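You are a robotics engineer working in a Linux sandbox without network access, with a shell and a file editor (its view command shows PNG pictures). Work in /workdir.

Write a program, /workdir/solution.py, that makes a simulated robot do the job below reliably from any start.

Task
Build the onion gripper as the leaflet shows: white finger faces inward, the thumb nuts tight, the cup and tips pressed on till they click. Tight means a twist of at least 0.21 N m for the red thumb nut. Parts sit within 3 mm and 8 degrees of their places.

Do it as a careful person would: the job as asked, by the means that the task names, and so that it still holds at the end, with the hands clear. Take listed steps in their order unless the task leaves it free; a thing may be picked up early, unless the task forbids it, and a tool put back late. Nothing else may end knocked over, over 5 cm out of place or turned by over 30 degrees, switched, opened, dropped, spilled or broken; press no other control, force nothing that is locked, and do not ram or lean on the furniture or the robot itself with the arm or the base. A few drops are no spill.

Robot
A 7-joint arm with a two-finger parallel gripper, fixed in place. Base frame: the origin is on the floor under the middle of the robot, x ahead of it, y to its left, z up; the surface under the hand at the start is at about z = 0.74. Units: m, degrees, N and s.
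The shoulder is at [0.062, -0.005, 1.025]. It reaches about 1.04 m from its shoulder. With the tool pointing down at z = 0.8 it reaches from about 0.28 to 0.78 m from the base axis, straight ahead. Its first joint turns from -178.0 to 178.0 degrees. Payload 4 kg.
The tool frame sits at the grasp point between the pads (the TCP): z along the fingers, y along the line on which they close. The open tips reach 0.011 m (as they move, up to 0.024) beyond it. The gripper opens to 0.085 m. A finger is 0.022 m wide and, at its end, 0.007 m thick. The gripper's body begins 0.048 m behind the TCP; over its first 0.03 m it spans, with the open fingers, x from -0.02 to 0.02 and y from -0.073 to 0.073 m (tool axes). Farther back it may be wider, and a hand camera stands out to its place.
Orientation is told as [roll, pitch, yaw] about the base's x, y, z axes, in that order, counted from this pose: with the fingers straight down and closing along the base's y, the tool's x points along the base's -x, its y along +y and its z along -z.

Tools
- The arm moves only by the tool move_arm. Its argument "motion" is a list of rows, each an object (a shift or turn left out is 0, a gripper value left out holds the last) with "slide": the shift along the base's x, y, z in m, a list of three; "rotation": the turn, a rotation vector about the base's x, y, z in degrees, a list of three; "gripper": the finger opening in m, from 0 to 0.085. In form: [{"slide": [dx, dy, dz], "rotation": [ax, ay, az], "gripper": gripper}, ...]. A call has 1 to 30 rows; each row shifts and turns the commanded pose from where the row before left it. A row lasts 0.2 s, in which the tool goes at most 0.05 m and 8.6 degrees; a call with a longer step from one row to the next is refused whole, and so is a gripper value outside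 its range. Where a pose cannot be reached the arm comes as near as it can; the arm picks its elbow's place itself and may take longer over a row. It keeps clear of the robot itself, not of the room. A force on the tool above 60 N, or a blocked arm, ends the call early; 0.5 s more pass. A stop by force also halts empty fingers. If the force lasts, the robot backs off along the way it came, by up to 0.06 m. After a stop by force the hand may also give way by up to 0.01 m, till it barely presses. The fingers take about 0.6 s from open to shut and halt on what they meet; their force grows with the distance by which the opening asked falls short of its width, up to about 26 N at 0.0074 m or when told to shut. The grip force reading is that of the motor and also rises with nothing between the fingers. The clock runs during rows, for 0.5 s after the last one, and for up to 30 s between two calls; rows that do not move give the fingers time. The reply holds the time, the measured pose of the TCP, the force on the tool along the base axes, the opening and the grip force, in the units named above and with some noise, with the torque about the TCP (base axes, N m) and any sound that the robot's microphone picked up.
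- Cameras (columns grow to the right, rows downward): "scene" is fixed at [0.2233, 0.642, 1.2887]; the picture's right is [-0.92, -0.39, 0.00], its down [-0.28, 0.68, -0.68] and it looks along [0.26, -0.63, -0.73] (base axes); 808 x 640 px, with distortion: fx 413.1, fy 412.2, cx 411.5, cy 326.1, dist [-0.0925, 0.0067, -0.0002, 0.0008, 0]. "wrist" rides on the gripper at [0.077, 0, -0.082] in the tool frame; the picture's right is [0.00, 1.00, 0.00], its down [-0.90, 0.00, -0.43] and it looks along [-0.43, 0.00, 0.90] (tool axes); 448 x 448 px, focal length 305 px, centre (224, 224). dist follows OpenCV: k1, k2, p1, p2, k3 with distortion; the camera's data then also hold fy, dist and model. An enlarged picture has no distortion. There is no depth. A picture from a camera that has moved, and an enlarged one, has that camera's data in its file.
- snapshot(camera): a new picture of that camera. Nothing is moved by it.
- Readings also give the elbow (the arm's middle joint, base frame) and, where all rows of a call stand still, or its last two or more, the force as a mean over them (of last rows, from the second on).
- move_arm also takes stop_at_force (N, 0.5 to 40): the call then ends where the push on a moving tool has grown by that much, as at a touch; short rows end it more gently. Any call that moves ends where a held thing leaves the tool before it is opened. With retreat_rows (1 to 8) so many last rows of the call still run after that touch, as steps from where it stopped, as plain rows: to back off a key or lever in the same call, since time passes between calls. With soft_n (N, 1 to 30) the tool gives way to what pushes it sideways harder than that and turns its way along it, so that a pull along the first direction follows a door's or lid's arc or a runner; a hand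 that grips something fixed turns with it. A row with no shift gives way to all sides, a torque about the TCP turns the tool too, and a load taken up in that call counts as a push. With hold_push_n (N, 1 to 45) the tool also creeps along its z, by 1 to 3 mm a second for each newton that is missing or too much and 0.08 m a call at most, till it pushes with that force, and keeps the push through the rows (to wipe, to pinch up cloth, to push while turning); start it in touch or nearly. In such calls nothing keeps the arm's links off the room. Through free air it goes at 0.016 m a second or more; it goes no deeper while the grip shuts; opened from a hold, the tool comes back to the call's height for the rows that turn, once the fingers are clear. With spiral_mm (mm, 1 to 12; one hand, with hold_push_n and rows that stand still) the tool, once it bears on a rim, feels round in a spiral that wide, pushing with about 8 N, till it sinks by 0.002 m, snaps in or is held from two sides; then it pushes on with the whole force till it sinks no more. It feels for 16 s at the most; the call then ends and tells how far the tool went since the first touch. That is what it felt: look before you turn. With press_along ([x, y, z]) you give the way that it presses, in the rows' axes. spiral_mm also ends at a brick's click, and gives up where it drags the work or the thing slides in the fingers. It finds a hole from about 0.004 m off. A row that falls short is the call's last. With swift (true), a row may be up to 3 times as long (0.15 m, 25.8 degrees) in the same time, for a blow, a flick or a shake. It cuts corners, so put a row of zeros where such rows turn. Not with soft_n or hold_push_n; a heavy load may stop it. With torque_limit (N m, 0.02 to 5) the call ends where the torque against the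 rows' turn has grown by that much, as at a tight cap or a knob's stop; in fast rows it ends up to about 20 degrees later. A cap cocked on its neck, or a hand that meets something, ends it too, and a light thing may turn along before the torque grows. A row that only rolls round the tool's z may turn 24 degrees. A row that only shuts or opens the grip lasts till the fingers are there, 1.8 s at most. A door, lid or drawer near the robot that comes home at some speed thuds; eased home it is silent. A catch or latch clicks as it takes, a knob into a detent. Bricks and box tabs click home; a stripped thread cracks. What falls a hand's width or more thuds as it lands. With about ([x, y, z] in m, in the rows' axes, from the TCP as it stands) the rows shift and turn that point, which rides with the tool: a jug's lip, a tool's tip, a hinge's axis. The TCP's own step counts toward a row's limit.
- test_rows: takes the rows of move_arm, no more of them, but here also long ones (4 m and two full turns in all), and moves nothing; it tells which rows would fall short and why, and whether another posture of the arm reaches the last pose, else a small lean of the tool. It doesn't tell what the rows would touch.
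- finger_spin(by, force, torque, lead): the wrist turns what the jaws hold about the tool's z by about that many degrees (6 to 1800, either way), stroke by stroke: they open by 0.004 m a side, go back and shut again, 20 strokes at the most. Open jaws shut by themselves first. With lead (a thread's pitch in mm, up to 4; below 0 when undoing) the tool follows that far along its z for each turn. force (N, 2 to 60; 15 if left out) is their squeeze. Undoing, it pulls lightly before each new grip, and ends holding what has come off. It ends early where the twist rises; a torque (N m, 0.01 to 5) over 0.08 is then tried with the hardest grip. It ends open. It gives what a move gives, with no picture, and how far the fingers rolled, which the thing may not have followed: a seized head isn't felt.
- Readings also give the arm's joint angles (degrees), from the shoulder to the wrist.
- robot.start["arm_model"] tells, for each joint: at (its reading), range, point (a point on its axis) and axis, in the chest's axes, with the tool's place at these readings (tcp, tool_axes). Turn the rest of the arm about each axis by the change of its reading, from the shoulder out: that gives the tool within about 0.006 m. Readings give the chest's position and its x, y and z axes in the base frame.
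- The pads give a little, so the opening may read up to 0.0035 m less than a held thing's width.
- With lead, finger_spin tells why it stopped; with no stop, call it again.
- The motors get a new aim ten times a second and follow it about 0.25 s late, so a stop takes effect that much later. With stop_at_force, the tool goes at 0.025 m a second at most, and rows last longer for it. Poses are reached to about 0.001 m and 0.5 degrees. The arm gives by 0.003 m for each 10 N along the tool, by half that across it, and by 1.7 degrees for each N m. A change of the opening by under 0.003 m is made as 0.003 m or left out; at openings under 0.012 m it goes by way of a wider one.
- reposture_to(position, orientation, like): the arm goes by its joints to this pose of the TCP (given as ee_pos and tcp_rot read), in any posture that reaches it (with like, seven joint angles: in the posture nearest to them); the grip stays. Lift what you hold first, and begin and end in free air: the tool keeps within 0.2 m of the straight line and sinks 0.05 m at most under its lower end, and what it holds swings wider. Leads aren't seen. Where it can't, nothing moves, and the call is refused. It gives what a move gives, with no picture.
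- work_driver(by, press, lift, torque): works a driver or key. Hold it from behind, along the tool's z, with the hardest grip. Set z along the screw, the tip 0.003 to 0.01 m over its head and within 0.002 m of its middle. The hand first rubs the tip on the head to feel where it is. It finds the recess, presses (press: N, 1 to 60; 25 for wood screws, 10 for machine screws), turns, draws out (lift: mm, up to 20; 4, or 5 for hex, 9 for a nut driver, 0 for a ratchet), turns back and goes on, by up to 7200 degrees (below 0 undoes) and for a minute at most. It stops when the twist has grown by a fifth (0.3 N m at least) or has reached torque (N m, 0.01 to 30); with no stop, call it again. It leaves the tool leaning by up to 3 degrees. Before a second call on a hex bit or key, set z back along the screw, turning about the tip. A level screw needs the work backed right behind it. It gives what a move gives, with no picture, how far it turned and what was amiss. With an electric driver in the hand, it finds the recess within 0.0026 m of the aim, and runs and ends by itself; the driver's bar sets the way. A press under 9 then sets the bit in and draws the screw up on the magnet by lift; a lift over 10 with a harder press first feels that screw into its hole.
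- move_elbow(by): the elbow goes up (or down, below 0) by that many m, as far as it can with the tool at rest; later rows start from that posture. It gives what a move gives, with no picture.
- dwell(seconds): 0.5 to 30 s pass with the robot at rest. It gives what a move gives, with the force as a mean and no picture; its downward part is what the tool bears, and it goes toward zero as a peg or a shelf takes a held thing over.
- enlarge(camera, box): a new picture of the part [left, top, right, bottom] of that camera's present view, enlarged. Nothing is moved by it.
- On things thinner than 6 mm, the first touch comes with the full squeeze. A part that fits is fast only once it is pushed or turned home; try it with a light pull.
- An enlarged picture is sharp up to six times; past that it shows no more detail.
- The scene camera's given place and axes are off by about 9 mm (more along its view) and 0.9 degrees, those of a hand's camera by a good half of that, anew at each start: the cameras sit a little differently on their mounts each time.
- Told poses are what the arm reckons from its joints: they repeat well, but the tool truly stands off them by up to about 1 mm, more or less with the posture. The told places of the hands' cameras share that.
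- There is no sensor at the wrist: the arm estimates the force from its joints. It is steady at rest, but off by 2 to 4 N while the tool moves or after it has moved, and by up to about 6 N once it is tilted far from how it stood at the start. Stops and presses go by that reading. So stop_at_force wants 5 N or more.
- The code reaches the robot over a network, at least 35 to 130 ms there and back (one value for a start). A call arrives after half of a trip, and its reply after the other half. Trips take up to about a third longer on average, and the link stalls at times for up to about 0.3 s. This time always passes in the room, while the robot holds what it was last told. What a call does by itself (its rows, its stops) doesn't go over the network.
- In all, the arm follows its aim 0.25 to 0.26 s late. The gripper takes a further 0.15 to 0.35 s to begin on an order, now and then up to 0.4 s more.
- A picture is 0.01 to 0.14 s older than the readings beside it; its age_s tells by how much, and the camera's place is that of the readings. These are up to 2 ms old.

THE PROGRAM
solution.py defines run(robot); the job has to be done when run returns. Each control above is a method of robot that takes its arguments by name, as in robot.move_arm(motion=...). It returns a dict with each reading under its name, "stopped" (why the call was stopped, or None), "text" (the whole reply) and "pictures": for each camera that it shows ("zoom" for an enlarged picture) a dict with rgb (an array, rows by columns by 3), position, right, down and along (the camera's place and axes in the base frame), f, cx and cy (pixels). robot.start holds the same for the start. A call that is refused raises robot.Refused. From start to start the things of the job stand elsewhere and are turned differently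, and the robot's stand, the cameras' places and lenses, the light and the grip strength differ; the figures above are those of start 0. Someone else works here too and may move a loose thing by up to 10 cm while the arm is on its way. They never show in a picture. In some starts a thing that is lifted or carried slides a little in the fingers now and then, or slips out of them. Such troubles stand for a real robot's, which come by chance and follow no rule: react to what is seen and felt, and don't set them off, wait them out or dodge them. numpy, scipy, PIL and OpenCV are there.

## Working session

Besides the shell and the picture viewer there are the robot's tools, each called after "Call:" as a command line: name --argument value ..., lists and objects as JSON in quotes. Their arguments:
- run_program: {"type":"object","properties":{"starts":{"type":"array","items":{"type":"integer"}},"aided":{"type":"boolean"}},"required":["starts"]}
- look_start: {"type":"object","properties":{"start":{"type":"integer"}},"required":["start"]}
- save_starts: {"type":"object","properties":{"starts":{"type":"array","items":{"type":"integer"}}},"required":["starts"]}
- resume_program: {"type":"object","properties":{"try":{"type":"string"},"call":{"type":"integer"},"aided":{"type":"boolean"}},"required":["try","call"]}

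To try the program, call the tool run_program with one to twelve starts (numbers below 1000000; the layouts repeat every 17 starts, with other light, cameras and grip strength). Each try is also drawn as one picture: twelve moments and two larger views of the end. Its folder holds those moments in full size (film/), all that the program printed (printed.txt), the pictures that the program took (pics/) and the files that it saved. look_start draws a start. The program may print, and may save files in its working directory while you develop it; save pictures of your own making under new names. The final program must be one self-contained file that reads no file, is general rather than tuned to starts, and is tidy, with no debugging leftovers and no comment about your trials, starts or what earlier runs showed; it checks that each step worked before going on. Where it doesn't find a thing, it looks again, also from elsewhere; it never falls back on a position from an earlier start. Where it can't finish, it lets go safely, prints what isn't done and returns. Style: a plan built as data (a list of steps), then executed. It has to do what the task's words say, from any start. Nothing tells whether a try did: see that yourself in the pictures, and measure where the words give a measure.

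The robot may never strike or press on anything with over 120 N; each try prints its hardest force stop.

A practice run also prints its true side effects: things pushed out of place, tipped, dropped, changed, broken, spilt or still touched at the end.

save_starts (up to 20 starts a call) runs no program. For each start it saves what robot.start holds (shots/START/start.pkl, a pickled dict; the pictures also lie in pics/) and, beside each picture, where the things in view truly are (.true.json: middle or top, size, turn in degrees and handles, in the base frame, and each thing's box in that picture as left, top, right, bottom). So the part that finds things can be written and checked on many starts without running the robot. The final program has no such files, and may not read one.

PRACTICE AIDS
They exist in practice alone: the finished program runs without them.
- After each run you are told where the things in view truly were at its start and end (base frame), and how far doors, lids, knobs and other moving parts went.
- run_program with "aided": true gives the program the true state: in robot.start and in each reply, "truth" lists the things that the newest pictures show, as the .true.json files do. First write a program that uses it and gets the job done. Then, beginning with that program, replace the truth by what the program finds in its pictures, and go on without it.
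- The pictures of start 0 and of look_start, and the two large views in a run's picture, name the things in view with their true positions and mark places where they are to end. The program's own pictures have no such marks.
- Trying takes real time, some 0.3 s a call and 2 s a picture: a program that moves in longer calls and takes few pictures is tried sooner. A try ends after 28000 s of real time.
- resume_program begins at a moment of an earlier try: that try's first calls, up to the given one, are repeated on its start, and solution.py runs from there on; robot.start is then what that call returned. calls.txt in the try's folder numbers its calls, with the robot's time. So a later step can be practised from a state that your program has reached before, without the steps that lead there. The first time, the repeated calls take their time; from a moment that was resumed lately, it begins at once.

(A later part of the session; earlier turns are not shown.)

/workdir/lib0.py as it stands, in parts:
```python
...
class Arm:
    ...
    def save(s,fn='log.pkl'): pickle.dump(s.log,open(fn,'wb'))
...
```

```bash
cd /workdir/dev; cat h_build.py
```

```text
# ---------------------------------------------------------------- the work

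@dataclass
class Step:
    name: str
    kind: Kind
    seat: np.ndarray              # the part's last pose, in the palm's frame
    entry: float                  # how far above the seat it meets its hole or its pin, in mm
    method: str
    pin: Thing = None             # what it goes onto, if that stands out of the plate


THREAD = 6                        # a nut's thread starts this many mm above its seat; its pitch is 1 mm
NUT_ROOM = 0.034                  # the opening between two strokes
DEV = {}
TIGHT = 0.3                       # N m, with room for the error of the reading


class Builder:
    """Takes the parts one by one and fits them."""

    def __init__(self, robot):
        self.robot = robot
        self.arm = Arm(robot)
        self.bench = Bench(robot, self.arm)
        self.source = None            # where the held part stood

    def room_opening(self, kind):
        return (kind.width + (9 if kind is PLATE else 14)) * MM

    def hand_points(self, kind):
        return surface_points(gripper_solids(self.room_opening(kind)))

    def carry_height(self, kind):
        return self.bench.highest() + (max(kind.tips, 5) + 45) * MM

    def seat_tool(self, step, grip, points):
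        """The best pose of the tool for putting a part that is held so on its seat, and its cost."""
        seat = self.bench.palm @ step.seat
        yaws = [0] if step.kind is FINGER else range(0, 360, step.kind.period or 15)
        others = [] if step.kind is PLATE else self.bench.obstacles(with_palm=False)
        tools = [seat @ standing(0, 0, 0, yaw) @ grip for yaw in yaws]
        costs = [awkwardness(tool, self.carry_height(step.kind), points, others) for tool in tools]
        return tools[int(np.argmin(costs))], min(costs)

    def choose_grip(self, step, things):
        """The part and the grip on it that are the easiest to take and to put in place."""
        kind, height, points = step.kind, self.carry_height(step.kind), self.hand_points(step.kind)
        best = (np.inf, None, None)
        for tilt_cost, group in grips(kind):
            if tilt_cost > best[0]:
                break
            placing = {}
            for thing in things:
                others = [other for other in self.bench.obstacles() if other is not thing]
                for k, grip in enumerate(group):
                    cost = tilt_cost + awkwardness(thing.pose @ grip, height, points, others)
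                    if cost >= best[0]:
                        continue
                    key = k if kind is FINGER else 0
                    if key not in placing:
                        placing[key] = self.seat_tool(step, grip, points)[1]
                    if cost + placing[key] < best[0]:
                        best = (cost + placing[key], thing, grip)
        if best[1] is None:
            raise Setback('there is no way to take a %s' % kind.name)
        return best[1:]

    def take(self, step):
        """Grips a part of the step's kind where it stands."""
        arm, bench, kind = self.arm, self.bench, step.kind
        height = self.carry_height(kind)
        thing, grip = self.choose_grip(step, bench.find(kind))
        for _ in range(4):
            arm.travel(lifted(thing.pose @ grip, height), height, self.room_opening(kind))
            before = thing.pose
            bench.refresh(bench.snapshot(), before[:2, 3], 0.11)
            near = [other for other in bench.find(kind) if apart(other.pose, before) < 0.03]
            thing, grip = self.choose_grip(step, near or bench.find(kind))
            if apart(thing.pose @ grip, arm.tool) < 0.02 and np.linalg.norm(turn_between(thing.pose @ grip, arm.tool)) < 35:
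                break
        sights = []
        self.watch(thing, sights, 'A')
        back = (kind.height - kind.tips + 10) * MM

        def drawn_back(distance):
            return thing.pose @ grip @ frame((0, 0, -distance)) if kind is PLATE else shifted(thing.pose @ grip, z=distance)

        arm.must_follow(straight(arm.aim, lifted(drawn_back(back), arm.aim[2, 3])))
        arm.must_follow(straight(arm.aim, drawn_back(back), 0.02))
        self.watch(thing, sights, 'B')
        for aside in (0, 0.7, -0.7) if kind is PLATE else (0,):
            miss = frame((aside * MM, 0, 0))
            if kind is PLATE:
                arm.settle(drawn_back(0.013) @ miss, 0.35 * MM)
            if arm.move(drawn_back(0 if kind is PLATE else 0.001) @ miss, 0.004, stop_at_force=7):
                break
            note('descent stopped', np.round(offset(thing.pose @ grip, arm.tool), 2))
        else:
            raise Setback('the hand met something beside the %s' % kind.name)
        if kind is not PLATE:
            self.watch(thing, sights, 'C')
            arm.settle(thing.pose @ grip, 0.5 * MM)
        width = arm.grip(0.0)
        note('gripped', kind.name, width, arm.reply['finger_force'], 'lean', round(tilt_of(arm.tool), 1))
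        if width < 0.5 * kind.width * MM:
            raise Setback('the %s was missed' % kind.name)
        bench.loose.remove(thing)
        pose = inverse(arm.tool) @ thing.pose
        if kind is not PLATE:
            pose[1, 3] = 0
        twist = hand_yaw(inverse(pose))
        arm.held = Thing(kind, pose @ standing(0, 0, 0, wrap(twist, 90) if kind.period else twist))
        self.source = arm.tool @ arm.held.pose
        self.check_held(sideways=2, down=0)

    def fetch(self, step):
        """Takes a part of the step's kind and lifts it."""
        arm, bench = self.arm, self.bench
        self.take(step)
        if step.kind is PLATE and tilt_of(arm.tool) > 9:
            self.draw_nearer()
            self.take(step)
        arm.must_follow(straight(arm.aim, shifted(arm.aim, z=0.015), 0.008))

    def draw_nearer(self):
        """Slides the held plate along its rails, towards the edge at which it is held."""
        arm = self.arm
        way = 0.05 * heading(bearing(arm.tool[:3, 1]))
        arm.must_follow(straight(arm.aim, shifted(arm.aim, *way), 0.005))
        self.bench.loose.append(Thing(PLATE, shifted(self.source, *way)))
        self.let_go()

    def watch(self, thing, sights, tag=''):
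        """Takes one more close view of a part that stands still, and fits its pose to all of them."""
        kind = thing.kind
        view = self.bench.close_up(kind, thing.pose).behind(self.bench.screens(thing.pose))
        freedom = np.array([5, 5, 2, 0, 0, 10 if kind.period else 0])
        pose, agreement = fit(view, kind.shape, thing.pose, freedom, (4, 2, 0.8))
        if agreement < 0.4:
            note('watch', tag, kind.name, 'agreement', round(agreement, 2))
            self.bench.loose.remove(thing)
            raise Setback('the %s is no longer where it was seen' % kind.name)
        sights.append((view, find_edges(view, kind.shape, pose, 0.6)))
        thing.pose = solve_pose(sights, thing.pose, freedom * [1, 1, 1 if len(sights) > 1 else 0, 1, 1, 1])
        note('watch', tag, kind.name, np.round(thing.pose[:3, 3] / MM, 1), round(yaw_of(thing.pose), 1), 'single', np.round((pose[:3, 3] - thing.pose[:3, 3]) / MM, 1), round(agreement, 2))

    def check_held(self, sideways=0.4, down=5):
        """Looks how the part sits in the hand; it may have shifted by about so many mm since the last look."""
        held = self.arm.held
        kind = held.kind
        view = self.bench.close_up(kind, self.arm.tool @ held.pose, past_held=False)
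        guess = view.tool @ held.pose
        closing = np.abs(held.pose[1, :2]) > 0.7
        freedom = [*np.where(closing, 0.3, sideways), down, *np.where(closing, down / 5, 0), 1.5 if kind.period else 0]
        if kind is PLATE:
            freedom = [2, 2, 3, 3, 3, 1]
        pose, agreement = fit(view, kind.shape, guess, freedom, (4, 2, 0.8))
        note('held', kind.name, np.round(offset(guess, pose), 2), round(agreement, 2), self.arm.opening)
        if agreement < 0.75:
            turned, better = fit(view, kind.shape, guess, [3, 3, 5, 15, 15, 5 if kind.period else 0], (6, 4, 2, 0.8))
            note('   loose', np.round(offset(guess, turned), 2), round(better, 2))
            if better > agreement + 0.15 and lean_of(inverse(guess) @ turned) > 4:
                held.pose = inverse(view.tool) @ turned
                raise Setback('the %s has turned in the hand' % kind.name)
        if agreement < 0.4:
            raise Setback('the %s is not seen well in the hand' % kind.name)
        held.pose = inverse(view.tool) @ pose

    def sight_pin(self, step):
        """How far the pin that the part goes onto stands from where it is expected."""
        kind, guess = step.pin.kind, self.bench.palm @ step.pin.pose
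        view = self.bench.close_up(kind, guess).behind(self.bench.screens(guess))
        pose, agreement = fit(view, kind.shape, guess, [1.5, 1.5, 0, 0, 0, 2 if kind.period else 0], (2.5, 1.2, 0.6))
        note('pin', np.round((pose[:3, 3] - guess[:3, 3]) / MM, 2), round(agreement, 2))
        if agreement < 0.4:
            raise Setback('the place for the %s is not seen well' % step.kind.name)
        return pose[:3, 3] - guess[:3, 3]

    def bring(self, step):
        """Brings the held part to just above where it enters; returns the part's pose at the seat."""
        arm, bench, kind = self.arm, self.bench, step.kind
        height = self.carry_height(kind)
        for _ in range(3):
            tool, cost = self.seat_tool(step, inverse(arm.held.pose), self.hand_points(kind))
            if cost == np.inf:
                raise Setback('the %s cannot be put in place as it is held' % kind.name)
            seat = standing(*(bench.palm @ step.seat)[:3, 3], yaw_of(tool @ arm.held.pose))
            seat = inverse(bench.palm) @ seat
            aside = frame((0, -0.12 if kind is PLATE else 0, 0))
            arm.travel(lifted(tool @ aside, height), height)
            if bench.track_palm() < 0.01:
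                break

        def above(distance):
            return shifted(bench.palm @ seat @ inverse(arm.held.pose), z=distance * MM)

        hover = above(step.entry + (30 if step.pin else 12))
        arm.must_follow(straight(arm.aim, lifted(hover, arm.aim[2, 3])))
        arm.must_follow(straight(arm.aim, hover, 0.02) + [hover])
        self.check_held()
        if step.pin:
            seat = inverse(bench.palm) @ shifted(bench.palm @ seat, *self.sight_pin(step))
        elif kind is not PLATE:
            bench.track_palm()
        arm.settle(above(step.entry + 3))
        note('settled', np.round((arm.tool[:3, 3] - above(0)[:3, 3]) / MM, 2), np.round(turn_between(above(0), arm.tool), 2))
        return bench.palm @ seat

    def gap_to(self, seat):
        """How far the held part is above the seat, in mm."""
        return ((self.arm.tool @ self.arm.held.pose)[2, 3] - seat[2, 3]) / MM

    def lower(self, seat, gap):
        """Lowers the held part till it rests at that many mm above the seat."""
        arm = self.arm
        arm.move(shifted(arm.aim, z=(gap - 3 - self.gap_to(seat)) * MM), 0.002, stop_at_force=7)
        note('down', np.round(((arm.tool @ arm.held.pose)[:3, 3] - seat[:3, 3]) / MM, 2), arm.force, bool(arm.stopped))
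        for _ in range(2):
            if self.gap_to(seat) < gap + 3:
                return
            arm.feel_in(8, 2)
            note('felt', np.round(((arm.tool @ arm.held.pose)[:3, 3] - seat[:3, 3]) / MM, 2), arm.force, arm.stopped)
        if self.gap_to(seat) > gap + 3:
            raise Setback('the %s did not go in' % arm.held.kind.name)

    def let_go(self):
        arm = self.arm
        kind, arm.held = arm.held.kind, None
        arm.grip(self.room_opening(kind) - (3 * MM if kind is PLATE else 0))
        arm.must_follow(straight(arm.aim, shifted(arm.aim, z=(kind.height - kind.tips + 12) * MM), 0.01))

    def set_down(self, step):
        seat = self.bring(step)
        self.lower(seat, 0)
        self.let_go()
        self.confirm(step, seat)

    def slide_on(self, step):
        """Threads the plate onto the fingers as far as the hand can go with it, and lets it slide home."""
        arm, bench = self.arm, self.bench
        seat = self.bring(step)
        for gap in (50, 44):
            arm.move(shifted(seat @ inverse(arm.held.pose), z=gap * MM), 0.002, stop_at_force=7)
            note('lowered', round(self.gap_to(seat), 1), arm.force, arm.stopped)
            if self.gap_to(seat) > gap + 2:
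                raise Setback('the plate did not go over the fingers')
            self.check_held()
        self.let_go()
        arm.must_follow(straight(arm.aim, shifted(arm.aim, z=0.03)))
        layer = Thing(PLATE, inverse(bench.palm) @ seat)
        pose, agreement = bench.fit_top_layer(bench.snapshot(), layer, bench.palm, [3, 3, 10, 3, 3, 2], (6, 3, 1.5, 0.8))
        note('confirm plate', np.round(offset(seat, pose), 2), round(agreement, 2))
        bench.fitted.append(Thing(PLATE, inverse(bench.palm) @ standing(*pose[:2, 3], seat[2, 3], yaw_of(pose))))

    def stroke_for(self, seat):
        """The tool's pose on the seated nut from which the longest clockwise stroke begins, and its angle."""
        points = surface_points(gripper_solids(NUT_ROOM))
        others = self.bench.obstacles(with_palm=False)
        direction = bearing(seat[:3, 3] - SHOULDER)
        for lean in (0, 4, 7, 10):
            tools = [standing(*seat[:3, 3], direction + wind) @ shifted(grip_on(NUT, 0, lean), z=0.0055)
                     for wind in range(45, 316, 15)]
            best, run = (0, None), 0
            for tool in tools:
                run = run + 1 if reachable(tool) and clearance(carry(tool, points), others) > 0.001 else 0
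                best = max(best, (run - 1, tool), key=lambda stroke: stroke[0])
            if best[0] >= 6 or (lean == 10 and best[0] >= 3):
                return best[1], best[0] // 3 * 45
        raise Setback('there is no room to turn the nut')

    def screw_on(self, step):
        """Sets the nut on its stud and turns it down, stroke by stroke, till it is tight."""
        arm = self.arm
        seat = self.bring(step)
        first, angle = self.stroke_for(seat)
        self.lower(seat, THREAD)
        centre = seat[:3, 3] if tilt_of(first) > 1 else None
        note('stroke', angle, tilt_of(first), winding(first))
        arm.held, turned, resists, tight = None, 0, False, False
        while not tight and turned < 360 * (THREAD + 3):
            arm.grip(NUT_ROOM)
            start = shifted(first, z=max(0, THREAD - 2 - turned / 360) * MM)
            arm.twist(winding(start) - winding(arm.aim), centre)
            arm.settle(start, 0.6 * MM)
            if arm.grip(0.0) < 0.02:
                raise Setback('the nut fell off its stud')
            before, width = winding(arm.tool), arm.opening
            if resists or turned > 360 * (THREAD + 1):
                tight, resists = self.tighten(min(angle, 90), centre), False
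            else:
                resists = not arm.twist(-angle, centre, torque_limit=0.25, **({'hold_push_n': 4} if turned < 200 else {}))
            turned += max(before - winding(arm.tool), 10)
            if resists or tight or turned < 300: note('turned', round(turned), np.round((arm.tool[:3, 3] - first[:3, 3]) / MM, 1), width, arm.opening, arm.force, arm.reply['moment'][2], (arm.stopped or '')[:20])
            if DEV.get('quick'): tight = True
        arm.grip(NUT_ROOM)
        arm.must_follow(straight(arm.aim, shifted(arm.aim, z=0.022), 0.01))
        if not tight:
            raise Setback('the nut did not get tight')
        self.confirm(step, seat)

    def tighten(self, angle, centre):
        """Turns the nut on in small steps; tells whether its twist rose to what is asked."""
        twists = [0]
        for _ in range(angle // 5):
            self.arm.twist(-5, centre)
            twists.append(self.arm.reply['moment'][2])
            if np.mean(twists[-2:]) > TIGHT:
                self.arm.twist(-4, centre)
                note('tighten', twists[1:], self.arm.reply['moment'][2], self.arm.opening)
                return True
        note('loose', twists[1:])
        return False

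    def press_on(self, step):
        """Presses the part onto its nipple till it clicks."""
        arm = self.arm
        seat = self.bring(step)
        self.lower(seat, 1)
        forces = []
        while 'snap' not in str(arm.reply.get('heard')):
            if arm.force[2] > 36 or len(forces) > 14:
                note('no click', forces, self.gap_to(seat))
                raise Setback('the %s did not click' % step.kind.name)
            arm.move(shifted(arm.aim, z=-0.0025))
            forces.append(float(arm.force[2]))
        note('clicked', forces, round(self.gap_to(seat), 1))
        arm.move(arm.tool)
        self.let_go()
        self.confirm(step, seat)

    def confirm(self, step, seat):
        """Looks whether the part sits on its seat."""
        bench, kind = self.bench, step.kind
        view = bench.close_up(kind, seat).behind(bench.screens(seat))
        pose, agreement = fit(view, kind.shape, seat, [0.5, 0.5, 3, 0, 0, 5 if kind.period else 0])
        note('confirm', kind.name, np.round((inverse(seat) @ pose)[:3, 3] / MM, 2), round(yaw_of(inverse(seat) @ pose), 1), round(agreement, 2))
        bench.fitted.append(Thing(kind, step.seat))

    def put_back(self):
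        """Sets the held part down where it was taken."""
        arm, kind = self.arm, self.arm.held.kind
        tool = standing(*self.source[:3, 3], yaw_of(self.source)) @ inverse(arm.held.pose)
        arm.travel(shifted(tool, z=0.012), self.carry_height(kind))
        arm.move(shifted(tool, z=-0.008), 0.002, stop_at_force=7)
        self.bench.loose.append(Thing(kind, self.source))
        self.let_go()

    def recover(self):
        """Frees the hand after a setback and lifts it clear."""
        arm = self.arm
        if arm.held:
            self.put_back()
        arm.move(lifted(arm.aim, self.bench.clear_height()), 0.02)

    def perform(self, step):
        self.fetch(step)
        getattr(self, step.method)(step)


def seat_at(x, y, z, yaw=0.0):
    return standing(x * MM, y * MM, z * MM, yaw)


POCKETS = [(50, 0, -90), (0, 50, 0), (-50, 0, 90), (0, -50, 180)]
PLAN = ([Step('stem', STEM, seat_at(0, 0, 24), 12, 'set_down')]
        + [Step('sleeve %d' % (k + 1), SLEEVE, seat_at(x, y, 36), 32, 'set_down') for k, (x, y) in enumerate(CORNERS)]
        + [Step('finger %d' % (k + 1), FINGER, seat_at(x, y, 24, yaw), 12, 'set_down')
           for k, (x, y, yaw) in enumerate(POCKETS)]
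        + [Step('plate', PLATE, seat_at(0, 0, 50), 69, 'slide_on')]
        + [Step('nut %d' % (k + 1), NUT, seat_at(x, y, 56), 12, 'screw_on', Thing(STUD, seat_at(x, y, 0)))
           for k, (x, y) in enumerate(CORNERS[::2] + CORNERS[1::2])]
        + [Step('cup', CUP, seat_at(0, 0, 78), 8, 'press_on', Thing(STEM_TOP, seat_at(0, 0, 24)))]
        + [Step('tip %d' % (k + 1), TIP, seat_at(x, y, 109.5), 8.5, 'press_on', Thing(FINGER_TOP, seat_at(x, y, 24, yaw)))
           for k, (x, y, yaw) in enumerate(POCKETS)])
```

```bash
cd /workdir/dev; cat dbg.py head.py ed.py show.py t8.py; ls ../runs | tail -30; for s in 15 16; do grep -n "SETBACK\|=====" ../runs/022_start$s/notes.txt; done
```

```text
import pickle, sys
from PIL import Image
def load_all(*names):
    g={'__name__':'sol'}
    import types
    m=types.ModuleType('sol'); sys.modules['sol']=m
    src=''.join(open('/workdir/dev/'+n).read() for n in names)
    exec(compile(src,'sol','exec'),m.__dict__)
    return m
def overlay(S,view,shape,pose,scale=2,edges=True,reach=1.0,screens=()):
    import cv2, numpy as np
    im=cv2.resize((np.clip(view.rgb,0,1)*255).astype(np.uint8),None,fx=scale,fy=scale,interpolation=cv2.INTER_CUBIC)
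    pts,n,h=S.outline(view,shape,pose)
    for p in view.project(S.carry(pose,pts)): cv2.circle(im,tuple(int(v) for v in p*scale-0.0),1,(255,255,0),-1)
    if edges:
        e=S.find_edges(view,shape,pose,reach)
        for p in e[2]: im[min(int(p[1]*scale),im.shape[0]-1),min(int(p[0]*scale),im.shape[1]-1)]=(255,0,255)
    return im
def tile(ims,n,fn='/workdir/pics/a.png'):
    w=max(i.shape[1] for i in ims); h=max(i.shape[0] for i in ims)
    W=Image.new('RGB',(w*n,h*((len(ims)+n-1)//n)))
    for i,im in enumerate(ims): W.paste(Image.fromarray(im),((i%n)*w,(i//n)*h))
    W.save(fn)
FILES=('a_head.py','b_shapes.py','c_vision.py','d_seek.py','e_arm.py','f_bench.py','g_grips.py','h_build.py')
import time
class Proxy:
    """counts calls"""
    def __init__(s,robot,n=0): s._r=robot; s.n=n; s.start=robot.start; s.Refused=robot.Refused; s.clock=0
    def __getattr__(s,name):
        f=getattr(s._r,name)
        def call(**k):
            s.n+=1; r=f(**k); s.clock=r.get('clock',s.clock); s.last=r
            for key in r:
                if 'sound' in key or 'heard' in key: s.note('SOUND',key,r[key])
            return r
        return call
    def note(s,*a):
        with open('notes.txt','a') as f: print('[%d %.0fs]'%(s.n,s.clock),*a,file=f)
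def kind_of(S,name): return {k.name:k for k in S.KINDS}[name]
def save_state(S,b,P,k,fn):
    be=b.bench; T=lambda L:[(t.kind.name,t.pose) for t in L]
    d={a:v for a,v in be.__dict__.items() if a not in('robot','arm','loose','fitted')}
    pickle.dump(dict(n=P.n,k=k,bench=d,loose=T(be.loose),fitted=T(be.fitted),aim=b.arm.aim,held=T([b.arm.held]) if b.arm.held else None,source=b.source),open(fn,'wb'))
    P.note('STATE',fn,'call',P.n)
def load_state(S,b,P,fn):
    d=pickle.load(open(fn,'rb')); be=b.bench; T=lambda L:[S.Thing(kind_of(S,n),p) for n,p in L]
    be.__dict__.update(d['bench']); be.loose=T(d['loose']); be.fitted=T(d['fitted']); b.arm.aim=d['aim']; P.n=d['n']
    b.arm.held=T(d['held'])[0] if d['held'] else None; b.source=d['source']
    return d['k']
def hook_fits(S,P):
    import cv2, numpy as np, os
    fit0=S.fit; os.makedirs('fits',exist_ok=True); cnt=[0]
    def fit(v,shape,guess,freedom,reaches=(3.0,1.5,0.8)):
        r=fit0(v,shape,guess,freedom,reaches)
        caller=sys._getframe(1).f_code.co_name
        if caller!='seek':
            d=dict(v.__dict__); d['rgb']=cv2.imencode('.png',(np.clip(v.rgb,0,1)*255+.5).astype(np.uint8))[1]; d['open']=cv2.imencode('.png',v.open)[1]
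            name=[k for k,o in S.__dict__.items() if o is shape or getattr(o,'shape',None) is shape and isinstance(o,S.Kind)]
            cnt[0]+=1
            pickle.dump(dict(view=d,name=name[0] if name else None,shape=None if name else shape.__dict__,guess=guess,freedom=freedom,reaches=reaches,res=r,tool=P.builder.arm.tool,opening=P.builder.arm.opening),open('fits/%04d_%03d_%s_%s.pkl'%(P.n,cnt[0],caller,name[0] if name else 'x'),'wb'))
        return r
    S.fit=fit
def load_fit(S,fn):
    import cv2, numpy as np
    d=pickle.load(open(fn,'rb')); v=S.View.__new__(S.View); v.__dict__.update(d['view']); v.rgb=cv2.imdecode(v.rgb,1).astype(np.float32)/255
    v.open=cv2.imdecode(v.open,0) if hasattr(v,'open') else np.pad(np.ones((438,438),np.uint8),5)
    if 'screens' in d: v=v.behind(d['screens'])
    d['view']=v
    if d['name']:
        o=getattr(S,d['name']); d['shape']=o.shape if isinstance(o,S.Kind) else o
    else: d['shape']=S.Shape(**d['shape'])
    return d
def load_pic(S,fn,mount=None):
    import json, numpy as np
    p=json.load(open(fn[:-4]+'.json')); p['rgb']=np.array(Image.open(fn).convert('RGB'))
    return S.View(p) if mount is None else S.View(p,mount)
import sys; sys.path.insert(0,'/workdir/dev')
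from dbg import *
import traceback, os
S=load_all(*FILES)
from sol import *
def begin(robot,state):
    P=Proxy(robot); S.note=P.note; b=Builder(P); P.builder=b; hook_fits(S,P); load_state(S,b,P,state); return P,b,b.arm,b.bench,P.note
def sub(fn,a,b,n=1):
    fn='/workdir/dev/'+fn
    s=open(fn).read(); assert s.count(a)>=1,(fn,a); open(fn,'w').write(s.replace(a,b) if n==0 else s.replace(a,b,n))
def between(fn,a,b,new):
    fn='/workdir/dev/'+fn
    s=open(fn).read(); i=s.index(a); j=s.index(b,i) if b else len(s); open(fn,'w').write(s[:i]+new+s[j:])
# show.py ncols fits...  : refit with the current code and overlay
import sys; sys.path.insert(0,'/workdir/dev')
from dbg import *
S=load_all(*FILES)
from sol import *
ims=[]
for fn in sys.argv[2:]:
    d=load_fit(S,fn)
    pose,q=fit(d['view'],d['shape'],d['guess'],d['freedom'],d['reaches'])
    c=inverse(d['guess'])@pose
    print(fn.split('/')[-1],'was %.2f now %.2f'%(d['res'][1],q),np.round(c[:3,3]*1000,2),np.round(turn_between(np.eye(4),c),1))
    ims.append(overlay(S,d['view'],d['shape'],pose,1))
if int(sys.argv[1]): tile(ims,int(sys.argv[1]))
import sys; sys.path.insert(0,'/workdir/dev')
from dbg import *
S=load_all(*FILES)
from sol import *
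import json,glob
S.note=print
names={'bellows finger':FINGER,'spacer sleeve':SLEEVE,'suction stem':STEM,'clamp plate':PLATE,'red thumb nut':NUT,'finger tip':TIP}
class R: pass
for s in map(int,sys.argv[1:]):
    r=R(); r.start=pickle.load(open('/workdir/shots/%d/start.pkl'%s,'rb'))
    b=Builder(r); be=b.bench
    for t in json.load(open(glob.glob('/workdir/shots/%d/pics/*scene*.true.json'%s)[0]))['things']:
        p=standing(*t['centre'][:2],t['foot_top_z'][0],t['yaw'])
        if t['name']=='gripper palm': be.palm=p
        elif t['name'] in names: be.loose.append(Thing(names[t['name']],p))
    out=[]
    t0=time.time()
    for st in PLAN[:9]:
        try: th,g=b.choose_grip(st,be.find(st.kind))
        except Exception as e: out.append(str(e)); break
        tool=th.pose@g
        pts=surface_points(gripper_solids(b.room_opening(st.kind)))
        t2,c=b.seat_tool(st,g,pts)
        out.append('%s L%d w%d r%.0f/w%d'%(st.kind.name[:2],round(lean_of(tool@frame(rotation=FINGERS_DOWN))),winding(tool),1000*clearance(carry(tool,pts),[o for o in be.obstacles() if o is not th]),winding(t2)))
        be.loose.remove(th); be.fitted.append(Thing(st.kind,st.seat))
    print(s,round(time.time()-t0,1),len(pts),out)
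009_start3
010_start3
011_start13
012_start13
012_start3
013_start13
014_start13
015_start13
016_start13
017_start13
018_start13
019_start13
020_start13
021_start0
021_start1
021_start15
021_start2
021_start4
021_start5
022_start10
022_start11
022_start12
022_start14
022_start15
022_start16
022_start20
022_start6
022_start7
022_start8
022_start9
3:[18 29s] ===== stem
17:[45 58s] ===== sleeve 1
32:[76 106s] ===== sleeve 2
45:[106 136s] ===== sleeve 3
58:[135 167s] ===== sleeve 4
71:[166 198s] ===== finger 1
84:[190 227s] ===== finger 2
100:[222 265s] ===== finger 3
113:[252 301s] ===== finger 4
126:[277 329s] ===== plate
128:[281 332s] SETBACK plate there is no way to take a plate tool [0.822 0.067 0.932]
130:[282 334s] SETBACK plate there is no way to take a plate tool [0.822 0.067 0.933]
132:[283 335s] SETBACK plate there is no way to take a plate tool [0.822 0.067 0.932]
3:[18 27s] ===== stem
17:[49 58s] ===== sleeve 1
33:[80 99s] ===== sleeve 2
46:[104 124s] ===== sleeve 3
59:[132 156s] ===== sleeve 4
72:[160 186s] ===== finger 1
86:[189 216s] ===== finger 2
87:[192 221s] SETBACK finger 2 there is no way to take a finger tool [0.326 0.649 0.964]
101:[221 249s] ===== finger 3
115:[248 280s] ===== finger 4
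128:[277 311s] ===== plate
146:[325 365s] ===== nut 1
162:[360 406s] ===== nut 2
180:[394 453s] ===== nut 3
196:[426 502s] ===== nut 4
213:[459 546s] ===== cup
229:[492 581s] ===== tip 1
244:[522 612s] ===== tip 2
259:[554 644s] ===== tip 3
274:[588 676s] ===== tip 4
284:[607 696s] SETBACK tip 4 the place for the tip is not seen well tool [0.55  0.353 0.919]
292:[627 720s] SETBACK tip 4 the tip has turned in the hand tool [0.405 0.678 0.778]
297:[641 738s] SETBACK tip 4 the tip is no longer where it was seen tool [0.406 0.679 0.777]
```

View /workdir/start0/pics/000_scene.png

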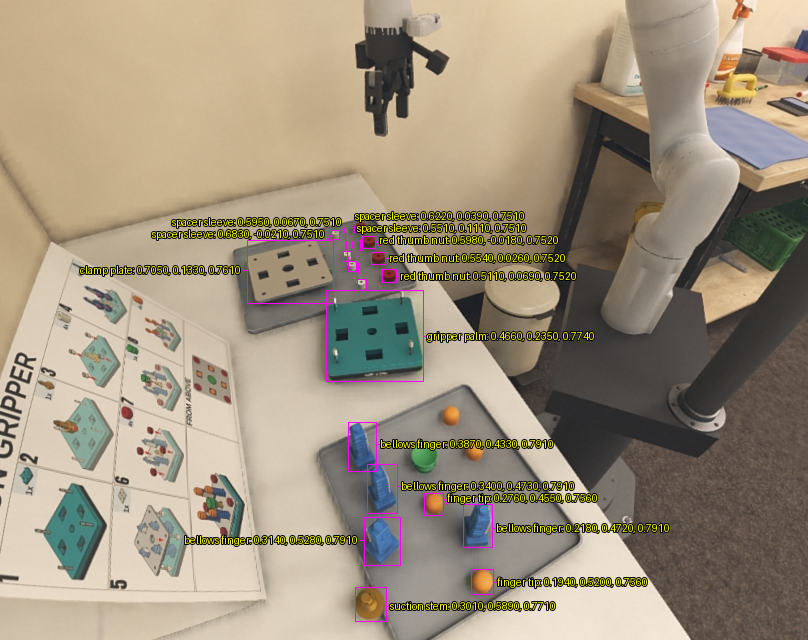

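```bash
cd /workdir/runs; sed -n '84,90p;274,300p' 022_start16/notes.txt; sed -n '126,135p' 022_start15/notes.txt; ls 022_start16/fits | tail -22
```

```text
[189 216s] confirm finger [-0.26 -0.12  1.04] 0.2 0.98
[189 216s] STATE state06.pkl call 189
[189 216s] ===== finger 2
[192 221s] SETBACK finger 2 there is no way to take a finger tool [0.326 0.649 0.964]
[192 221s] STATE setback192.pkl call 192
[196 224s] watch A finger [456.4 576.5 743.4] -45.0 single [0.1 0.1 0.5] 1.0
[199 227s] watch B finger [456.5 576.4 745.1] -45.3 single [-0.2 -0.4 -0.6] 1.0
[588 676s] ===== tip 4
[592 681s] watch A tip [407.9 680.9 743.4] 0.0 single [-0.1 -0.1 -0.8] 0.97
[595 685s] watch B tip [408.  680.9 744.7] 0.0 single [-0.2 -1.  -1.9] 0.8
[597 687s] watch C tip [408.1 680.9 745. ] 0.0 single [-0.3 -1.2 -2.3] 0.55
[599 689s] gripped tip 0.0221 35.6 lean 16.1
[600 689s] held tip [ 0.3   0.03  0.    0.   -0.    0.  ] 0.44 0.0221
[600 689s]    loose [ 2.11 -1.14  0.16 -3.16 -7.59 -0.  ] 0.55
[603 695s] palm [ 0.41 -0.93  0.34] -0.03 0.97
[606 696s] held tip [ 0.53 -0.17 -1.02  0.   -0.43 -0.  ] 0.89 0.0221
[607 696s] pin [0. 0. 0.] 0.0
[607 696s] SETBACK tip 4 the place for the tip is not seen well tool [0.55  0.353 0.919]
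[607 696s] STATE setback607.pkl call 607
[616 710s] watch A tip [408.1 682.2 743.4] 0.0 single [-0.1 -0.1 -0.8] 0.91
[619 713s] watch B tip [408.2 682.3 744.8] 0.0 single [-0.7 -1.5 -2. ] 0.79
[621 715s] watch C tip [408.2 682.2 745.9] 0.0 single [-0.6 -1.3 -2.9] 0.51
[626 720s] gripped tip 0.0216 35.6 lean 16.0
[627 720s] held tip [ 0.01  0.01  0.   -0.    0.    0.  ] 0.48 0.0216
[627 720s]    loose [ 2.02 -1.69 -0.22 -6.19 -7.43 -0.  ] 0.67
[627 720s] SETBACK tip 4 the tip has turned in the hand tool [0.405 0.678 0.778]
[627 720s] STATE setback627.pkl call 627
[636 732s] watch A tip [408.2 683.3 743.5] 0.0 single [0.1 0.  0.2] 0.52
[639 736s] watch B tip [408.2 683.3 743.8] 0.0 single [-1.  -1.6 -0.3] 0.48
[641 738s] watch C tip agreement 0.36
[641 738s] SETBACK tip 4 the tip is no longer where it was seen tool [0.406 0.679 0.777]
[641 738s] STATE setback641.pkl call 641
[642 740s] STATE state19.pkl call 642
[277 329s] ===== plate
[281 332s] looked for plate [0.885 0.072] [('nut', [0.686, 0.032]), ('nut', [0.818, -0.099]), ('nut', [0.73, -0.011]), ('plate', [0.88, 0.096]), ('tip', [0.44, 0.353]), ('tip', [0.396, 0.508]), ('cup', [0.499, 0.393]), ('tip', [0.434, 0.54]), ('nut', [0.774, -0.054]), ('tip', [0.49, 0.313])]
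[281 332s] SETBACK plate there is no way to take a plate tool [0.822 0.067 0.932]
[281 332s] STATE setback281.pkl call 281
[282 334s] SETBACK plate there is no way to take a plate tool [0.822 0.067 0.933]
[282 334s] STATE setback282.pkl call 282
[283 335s] SETBACK plate there is no way to take a plate tool [0.822 0.067 0.932]
[283 335s] STATE setback283.pkl call 283
[284 336s] STATE state10.pkl call 284
0563_157_watch_TIP.pkl
0566_158_check_held_TIP.pkl
0569_159_fit_top_layer_PLATE.pkl
0572_160_check_held_TIP.pkl
0573_161_sight_pin_FINGER_TOP.pkl
0588_162_confirm_TIP.pkl
0592_163_watch_TIP.pkl
0595_164_watch_TIP.pkl
0597_165_watch_TIP.pkl
0600_166_check_held_TIP.pkl
0600_167_check_held_TIP.pkl
0603_168_fit_top_layer_PLATE.pkl
0606_169_check_held_TIP.pkl
0607_170_sight_pin_FINGER_TOP.pkl
0616_171_watch_TIP.pkl
0619_172_watch_TIP.pkl
0621_173_watch_TIP.pkl
0627_174_check_held_TIP.pkl
0627_175_check_held_TIP.pkl
0636_176_watch_TIP.pkl
0639_177_watch_TIP.pkl
0641_178_watch_TIP.pkl
```

```bash
cd /workdir/runs; grep -n -B9 -A6 SETBACK 022_start8/notes.txt 022_start11/notes.txt | cut -c1-220
```

```text
022_start8/notes.txt-228-[477 575s] gripped tip 0.0229 35.7 lean 0.1
022_start8/notes.txt-229-[478 575s] held tip [ 0.55 -0.03  0.    0.    0.   -0.  ] 0.76 0.0229
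022_start8/notes.txt-230-[481 579s] palm [1.03 0.71 0.28] 0.68 0.68
022_start8/notes.txt-231-[484 581s] held tip [-0.14 -0.07  0.3   0.    0.05 -0.  ] 0.77 0.0229
022_start8/notes.txt-232-[485 581s] pin [ 0.42 -1.35  0.  ] 0.7
022_start8/notes.txt-233-[488 584s] settled [1.000e-02 1.200e-01 1.174e+01] [ 0.03 -0.04  0.19]
022_start8/notes.txt-234-[489 585s] down [0.3  0.58 8.96] [-1.6  1.1  1.9] True
022_start8/notes.txt-235-[490 602s] felt [0.53 0.99 8.56] [-3.4 -2.2 10.5] None
022_start8/notes.txt-236-[491 619s] felt [1.31 1.2  8.06] [-2.7  0.8  8.4] None
022_start8/notes.txt:237:[491 619s] SETBACK tip 1 the tip did not go in tool [0.445 0.249 0.886]
022_start8/notes.txt-238-[491 619s] STATE setback491.pkl call 491
022_start8/notes.txt-239-[499 631s] watch A tip [295.2 455.5 743.6] 0.0 single [-0.2 -0.3 -1.3] 1.0
022_start8/notes.txt-240-[502 635s] watch B tip [295.3 455.5 744.1] 0.0 single [-0.  -0.4 -0.4] 1.0
022_start8/notes.txt-241-[504 637s] watch C tip [295.4 455.6 744.6] 0.0 single [-0.4 -0.9 -0.8] 0.57
022_start8/notes.txt-242-[506 639s] gripped tip 0.0229 36.1 lean 0.3
022_start8/notes.txt-243-[507 639s] held tip [-0.21 -0.06 -0.    0.    0.   -0.  ] 0.8 0.0229
--
022_start11/notes.txt-80-[173 218s] ===== finger 1
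022_start11/notes.txt-81-[177 222s] watch A finger [491.9 470.3 744.2] -45.1 single [0.  0.  0.2] 1.0
022_start11/notes.txt-82-[180 226s] watch B finger [491.8 470.4 744.2] -45.0 single [-0.1  0.  -0.2] 0.99
022_start11/notes.txt-83-[182 228s] watch C finger [491.8 470.5 744.6] -44.9 single [-0.1  0.1  0.1] 0.92
022_start11/notes.txt-84-[184 230s] gripped finger 0.0205 26.5 lean 0.1
022_start11/notes.txt-85-[185 230s] held finger [-0.25  0.21  0.   -0.   -0.   -0.03] 0.83 0.0205
022_start11/notes.txt-86-[188 235s] palm [-0.12 -0.57 -0.24] -0.11 0.99
022_start11/notes.txt-87-[191 237s] held finger [ 0.02 -0.   -1.35  0.03  0.   -0.13] 0.06 0.0196
022_start11/notes.txt-88-[191 237s]    loose [ -0.5    1.27 -13.59  10.11   0.88  -0.74] 0.54
022_start11/notes.txt:89:[191 237s] SETBACK finger 1 the finger has turned in the hand tool [0.636 0.231 0.874]
022_start11/notes.txt-90-[191 237s] STATE setback191.pkl call 191
022_start11/notes.txt-91-[201 263s] watch A finger [535.6 426.3 744.1] -44.9 single [0.  0.  0.1] 1.0
022_start11/notes.txt-92-[204 266s] watch B finger [535.4 426.5 743.6] -45.0 single [0.1 0.4 0.4] 0.99
022_start11/notes.txt-93-[206 269s] watch C finger [535.6 426.7 744.1] -44.8 single [0.2 0.2 0.5] 0.97
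022_start11/notes.txt-94-[208 271s] gripped finger 0.0205 26.6 lean 0.2
022_start11/notes.txt-95-[209 271s] held finger [-0.34  0.08  0.   -0.    0.   -0.21] 0.82 0.0205
```

```bash
cd /workdir/dev; R=../runs/022_start16/fits; R8=../runs/022_start8/fits; python show.py 4 $R/0595* $R/0597* $R/0600_166* $R/0607* $R/0636* $R8/0481* $R8/0484* $R8/0485*
```

```text
0595_164_watch_TIP.pkl was 0.80 now 0.79 [-0.09 -0.94 -0.56] [0. 0. 0.]
0597_165_watch_TIP.pkl was 0.55 now 0.54 [-0.2  -1.26 -2.  ] [0. 0. 0.]
0600_166_check_held_TIP.pkl was 0.44 now 0.46 [0.29 0.03 0.  ] [ 0. -0.  0.]
0607_170_sight_pin_FINGER_TOP.pkl was 0.00 now 0.00 [0. 0. 0.] [0. 0. 0.]
0636_176_watch_TIP.pkl was 0.53 now 0.53 [0.16 0.   0.16] [0. 0. 0.]
0481_139_fit_top_layer_PLATE.pkl was 0.68 now 0.66 [0.09 1.27 0.29] [0.  0.  0.7]
0484_140_check_held_TIP.pkl was 0.77 now 0.79 [-0.13 -0.07  0.29] [-0.  0.  0.]
0485_141_sight_pin_FINGER_TOP.pkl was 0.70 now 0.70 [ 1.31 -0.51  0.  ] [ 0.   0.  -0.1]
```

View /workdir/pics/a.png

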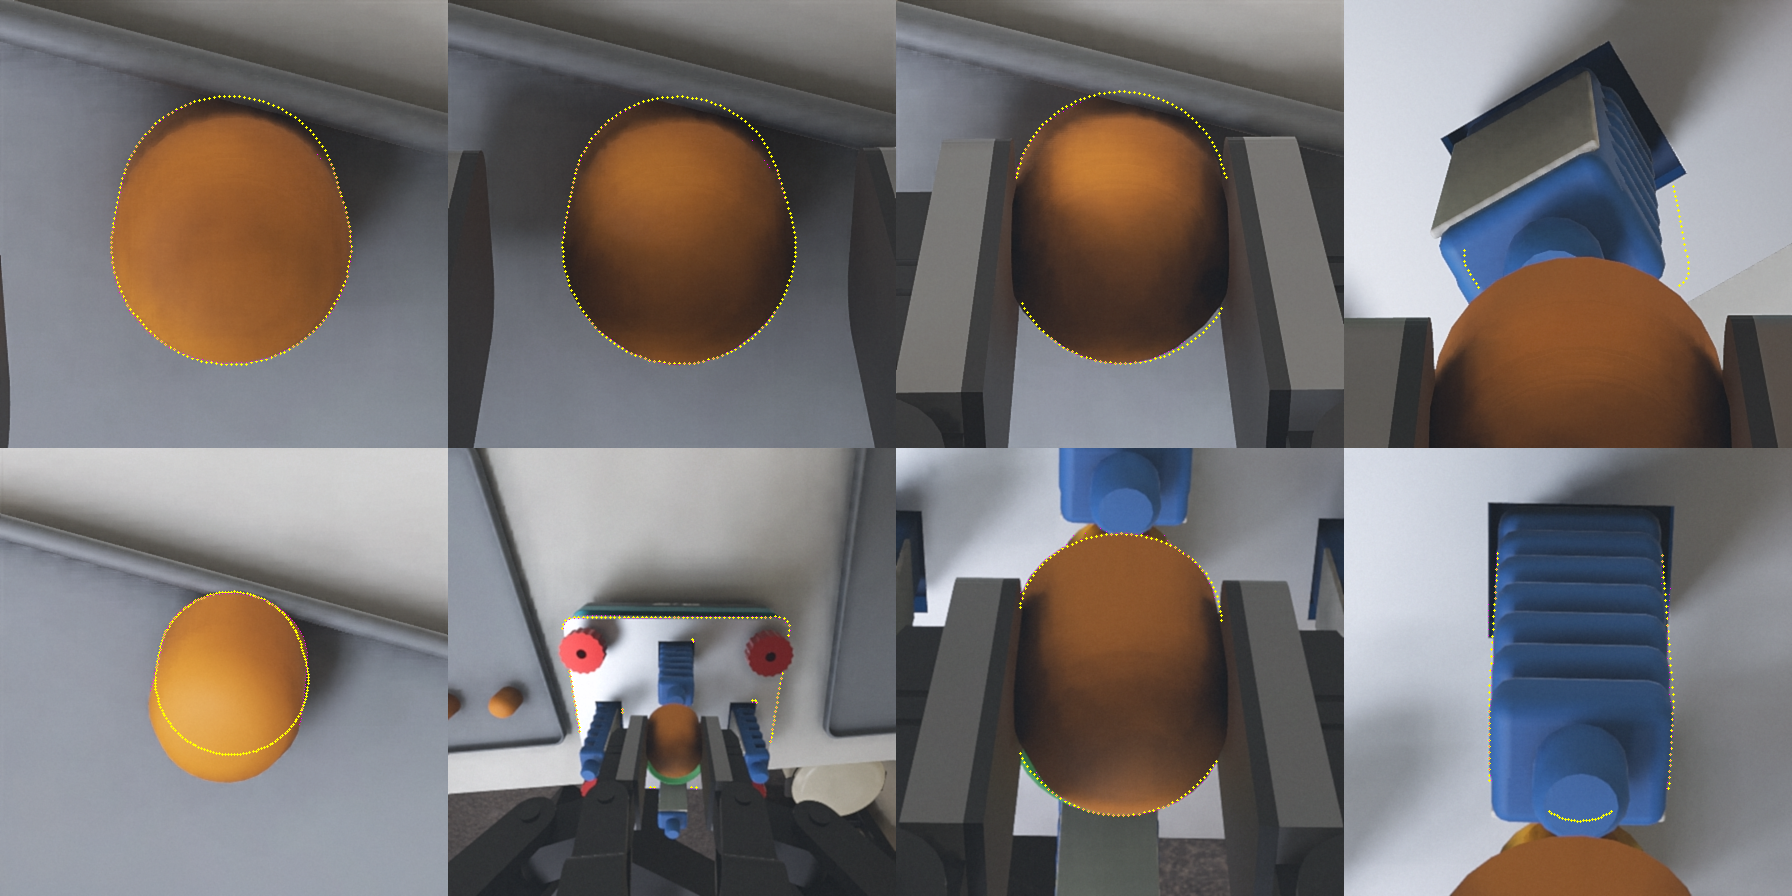

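```bash
cd /workdir/dev; ls ../runs/02[12]*/fits/*FINGER_TOP* | wc -l; python show.py 6 $(ls ../runs/02[12]*/fits/*FINGER_TOP* | awk 'NR%3==0' | head -18); python -c "
from PIL import Image
im=Image.open('/workdir/pics/a.png'); im.resize((im.width*2//3,im.height*2//3)).save('/workdir/pics/a.png')"
```

```text
58
0561_151_sight_pin_FINGER_TOP.pkl was 0.92 now 0.92 [-1.36 -0.58  0.  ] [ 0.   0.  -0.1]
0490_134_sight_pin_FINGER_TOP.pkl was 0.95 now 0.97 [ 0.12 -1.26  0.  ] [ 0.   0.  -0.4]
0586_158_sight_pin_FINGER_TOP.pkl was 0.92 now 0.92 [0.17 0.17 0.  ] [ 0.  0. -0.]
0528_150_sight_pin_FINGER_TOP.pkl was 0.97 now 0.97 [-0.42  0.74  0.  ] [ 0.   0.  -0.5]
0505_144_sight_pin_FINGER_TOP.pkl was 0.92 now 0.92 [-0.41  0.67  0.  ] [0.  0.  0.2]
0475_138_sight_pin_FINGER_TOP.pkl was 0.96 now 0.96 [-0.93 -0.58  0.  ] [0.  0.  0.7]
0569_162_sight_pin_FINGER_TOP.pkl was 0.93 now 0.93 [ 0.83 -0.72  0.  ] [0.  0.  0.1]
0590_162_sight_pin_FINGER_TOP.pkl was 0.99 now 0.99 [-0.02  1.33  0.  ] [ 0.   0.  -0.2]
0508_146_sight_pin_FINGER_TOP.pkl was 0.90 now 0.90 [-0.84  0.6   0.  ] [0. 0. 0.]
0510_140_sight_pin_FINGER_TOP.pkl was 0.94 now 0.94 [-0.06 -0.03  0.  ] [0.  0.  0.7]
0610_165_sight_pin_FINGER_TOP.pkl was 0.92 now 0.92 [ 0.76 -0.13  0.  ] [ 0.   0.  -0.1]
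0573_161_sight_pin_FINGER_TOP.pkl was 0.94 now 0.94 [0.72 1.17 0.  ] [0.  0.  0.3]
0532_158_sight_pin_FINGER_TOP.pkl was 1.00 now 1.00 [0.16 0.   0.  ] [ 0.   0.  -0.2]
0476_140_sight_pin_FINGER_TOP.pkl was 0.87 now 0.87 [ 0.62 -1.32  0.  ] [0.  0.  0.9]
0570_164_sight_pin_FINGER_TOP.pkl was 0.89 now 0.89 [1.16 0.61 0.  ] [ 0.  0. -0.]
0540_156_sight_pin_FINGER_TOP.pkl was 0.97 now 0.97 [-0.13  0.57  0.  ] [0.  0.  0.5]
0514_148_sight_pin_FINGER_TOP.pkl was 0.91 now 0.92 [ 0.19 -1.48  0.  ] [ 0.   0.  -0.2]
0608_173_sight_pin_FINGER_TOP.pkl was 0.93 now 0.93 [0.62 1.01 0.  ] [ 0.   0.  -0.3]
```

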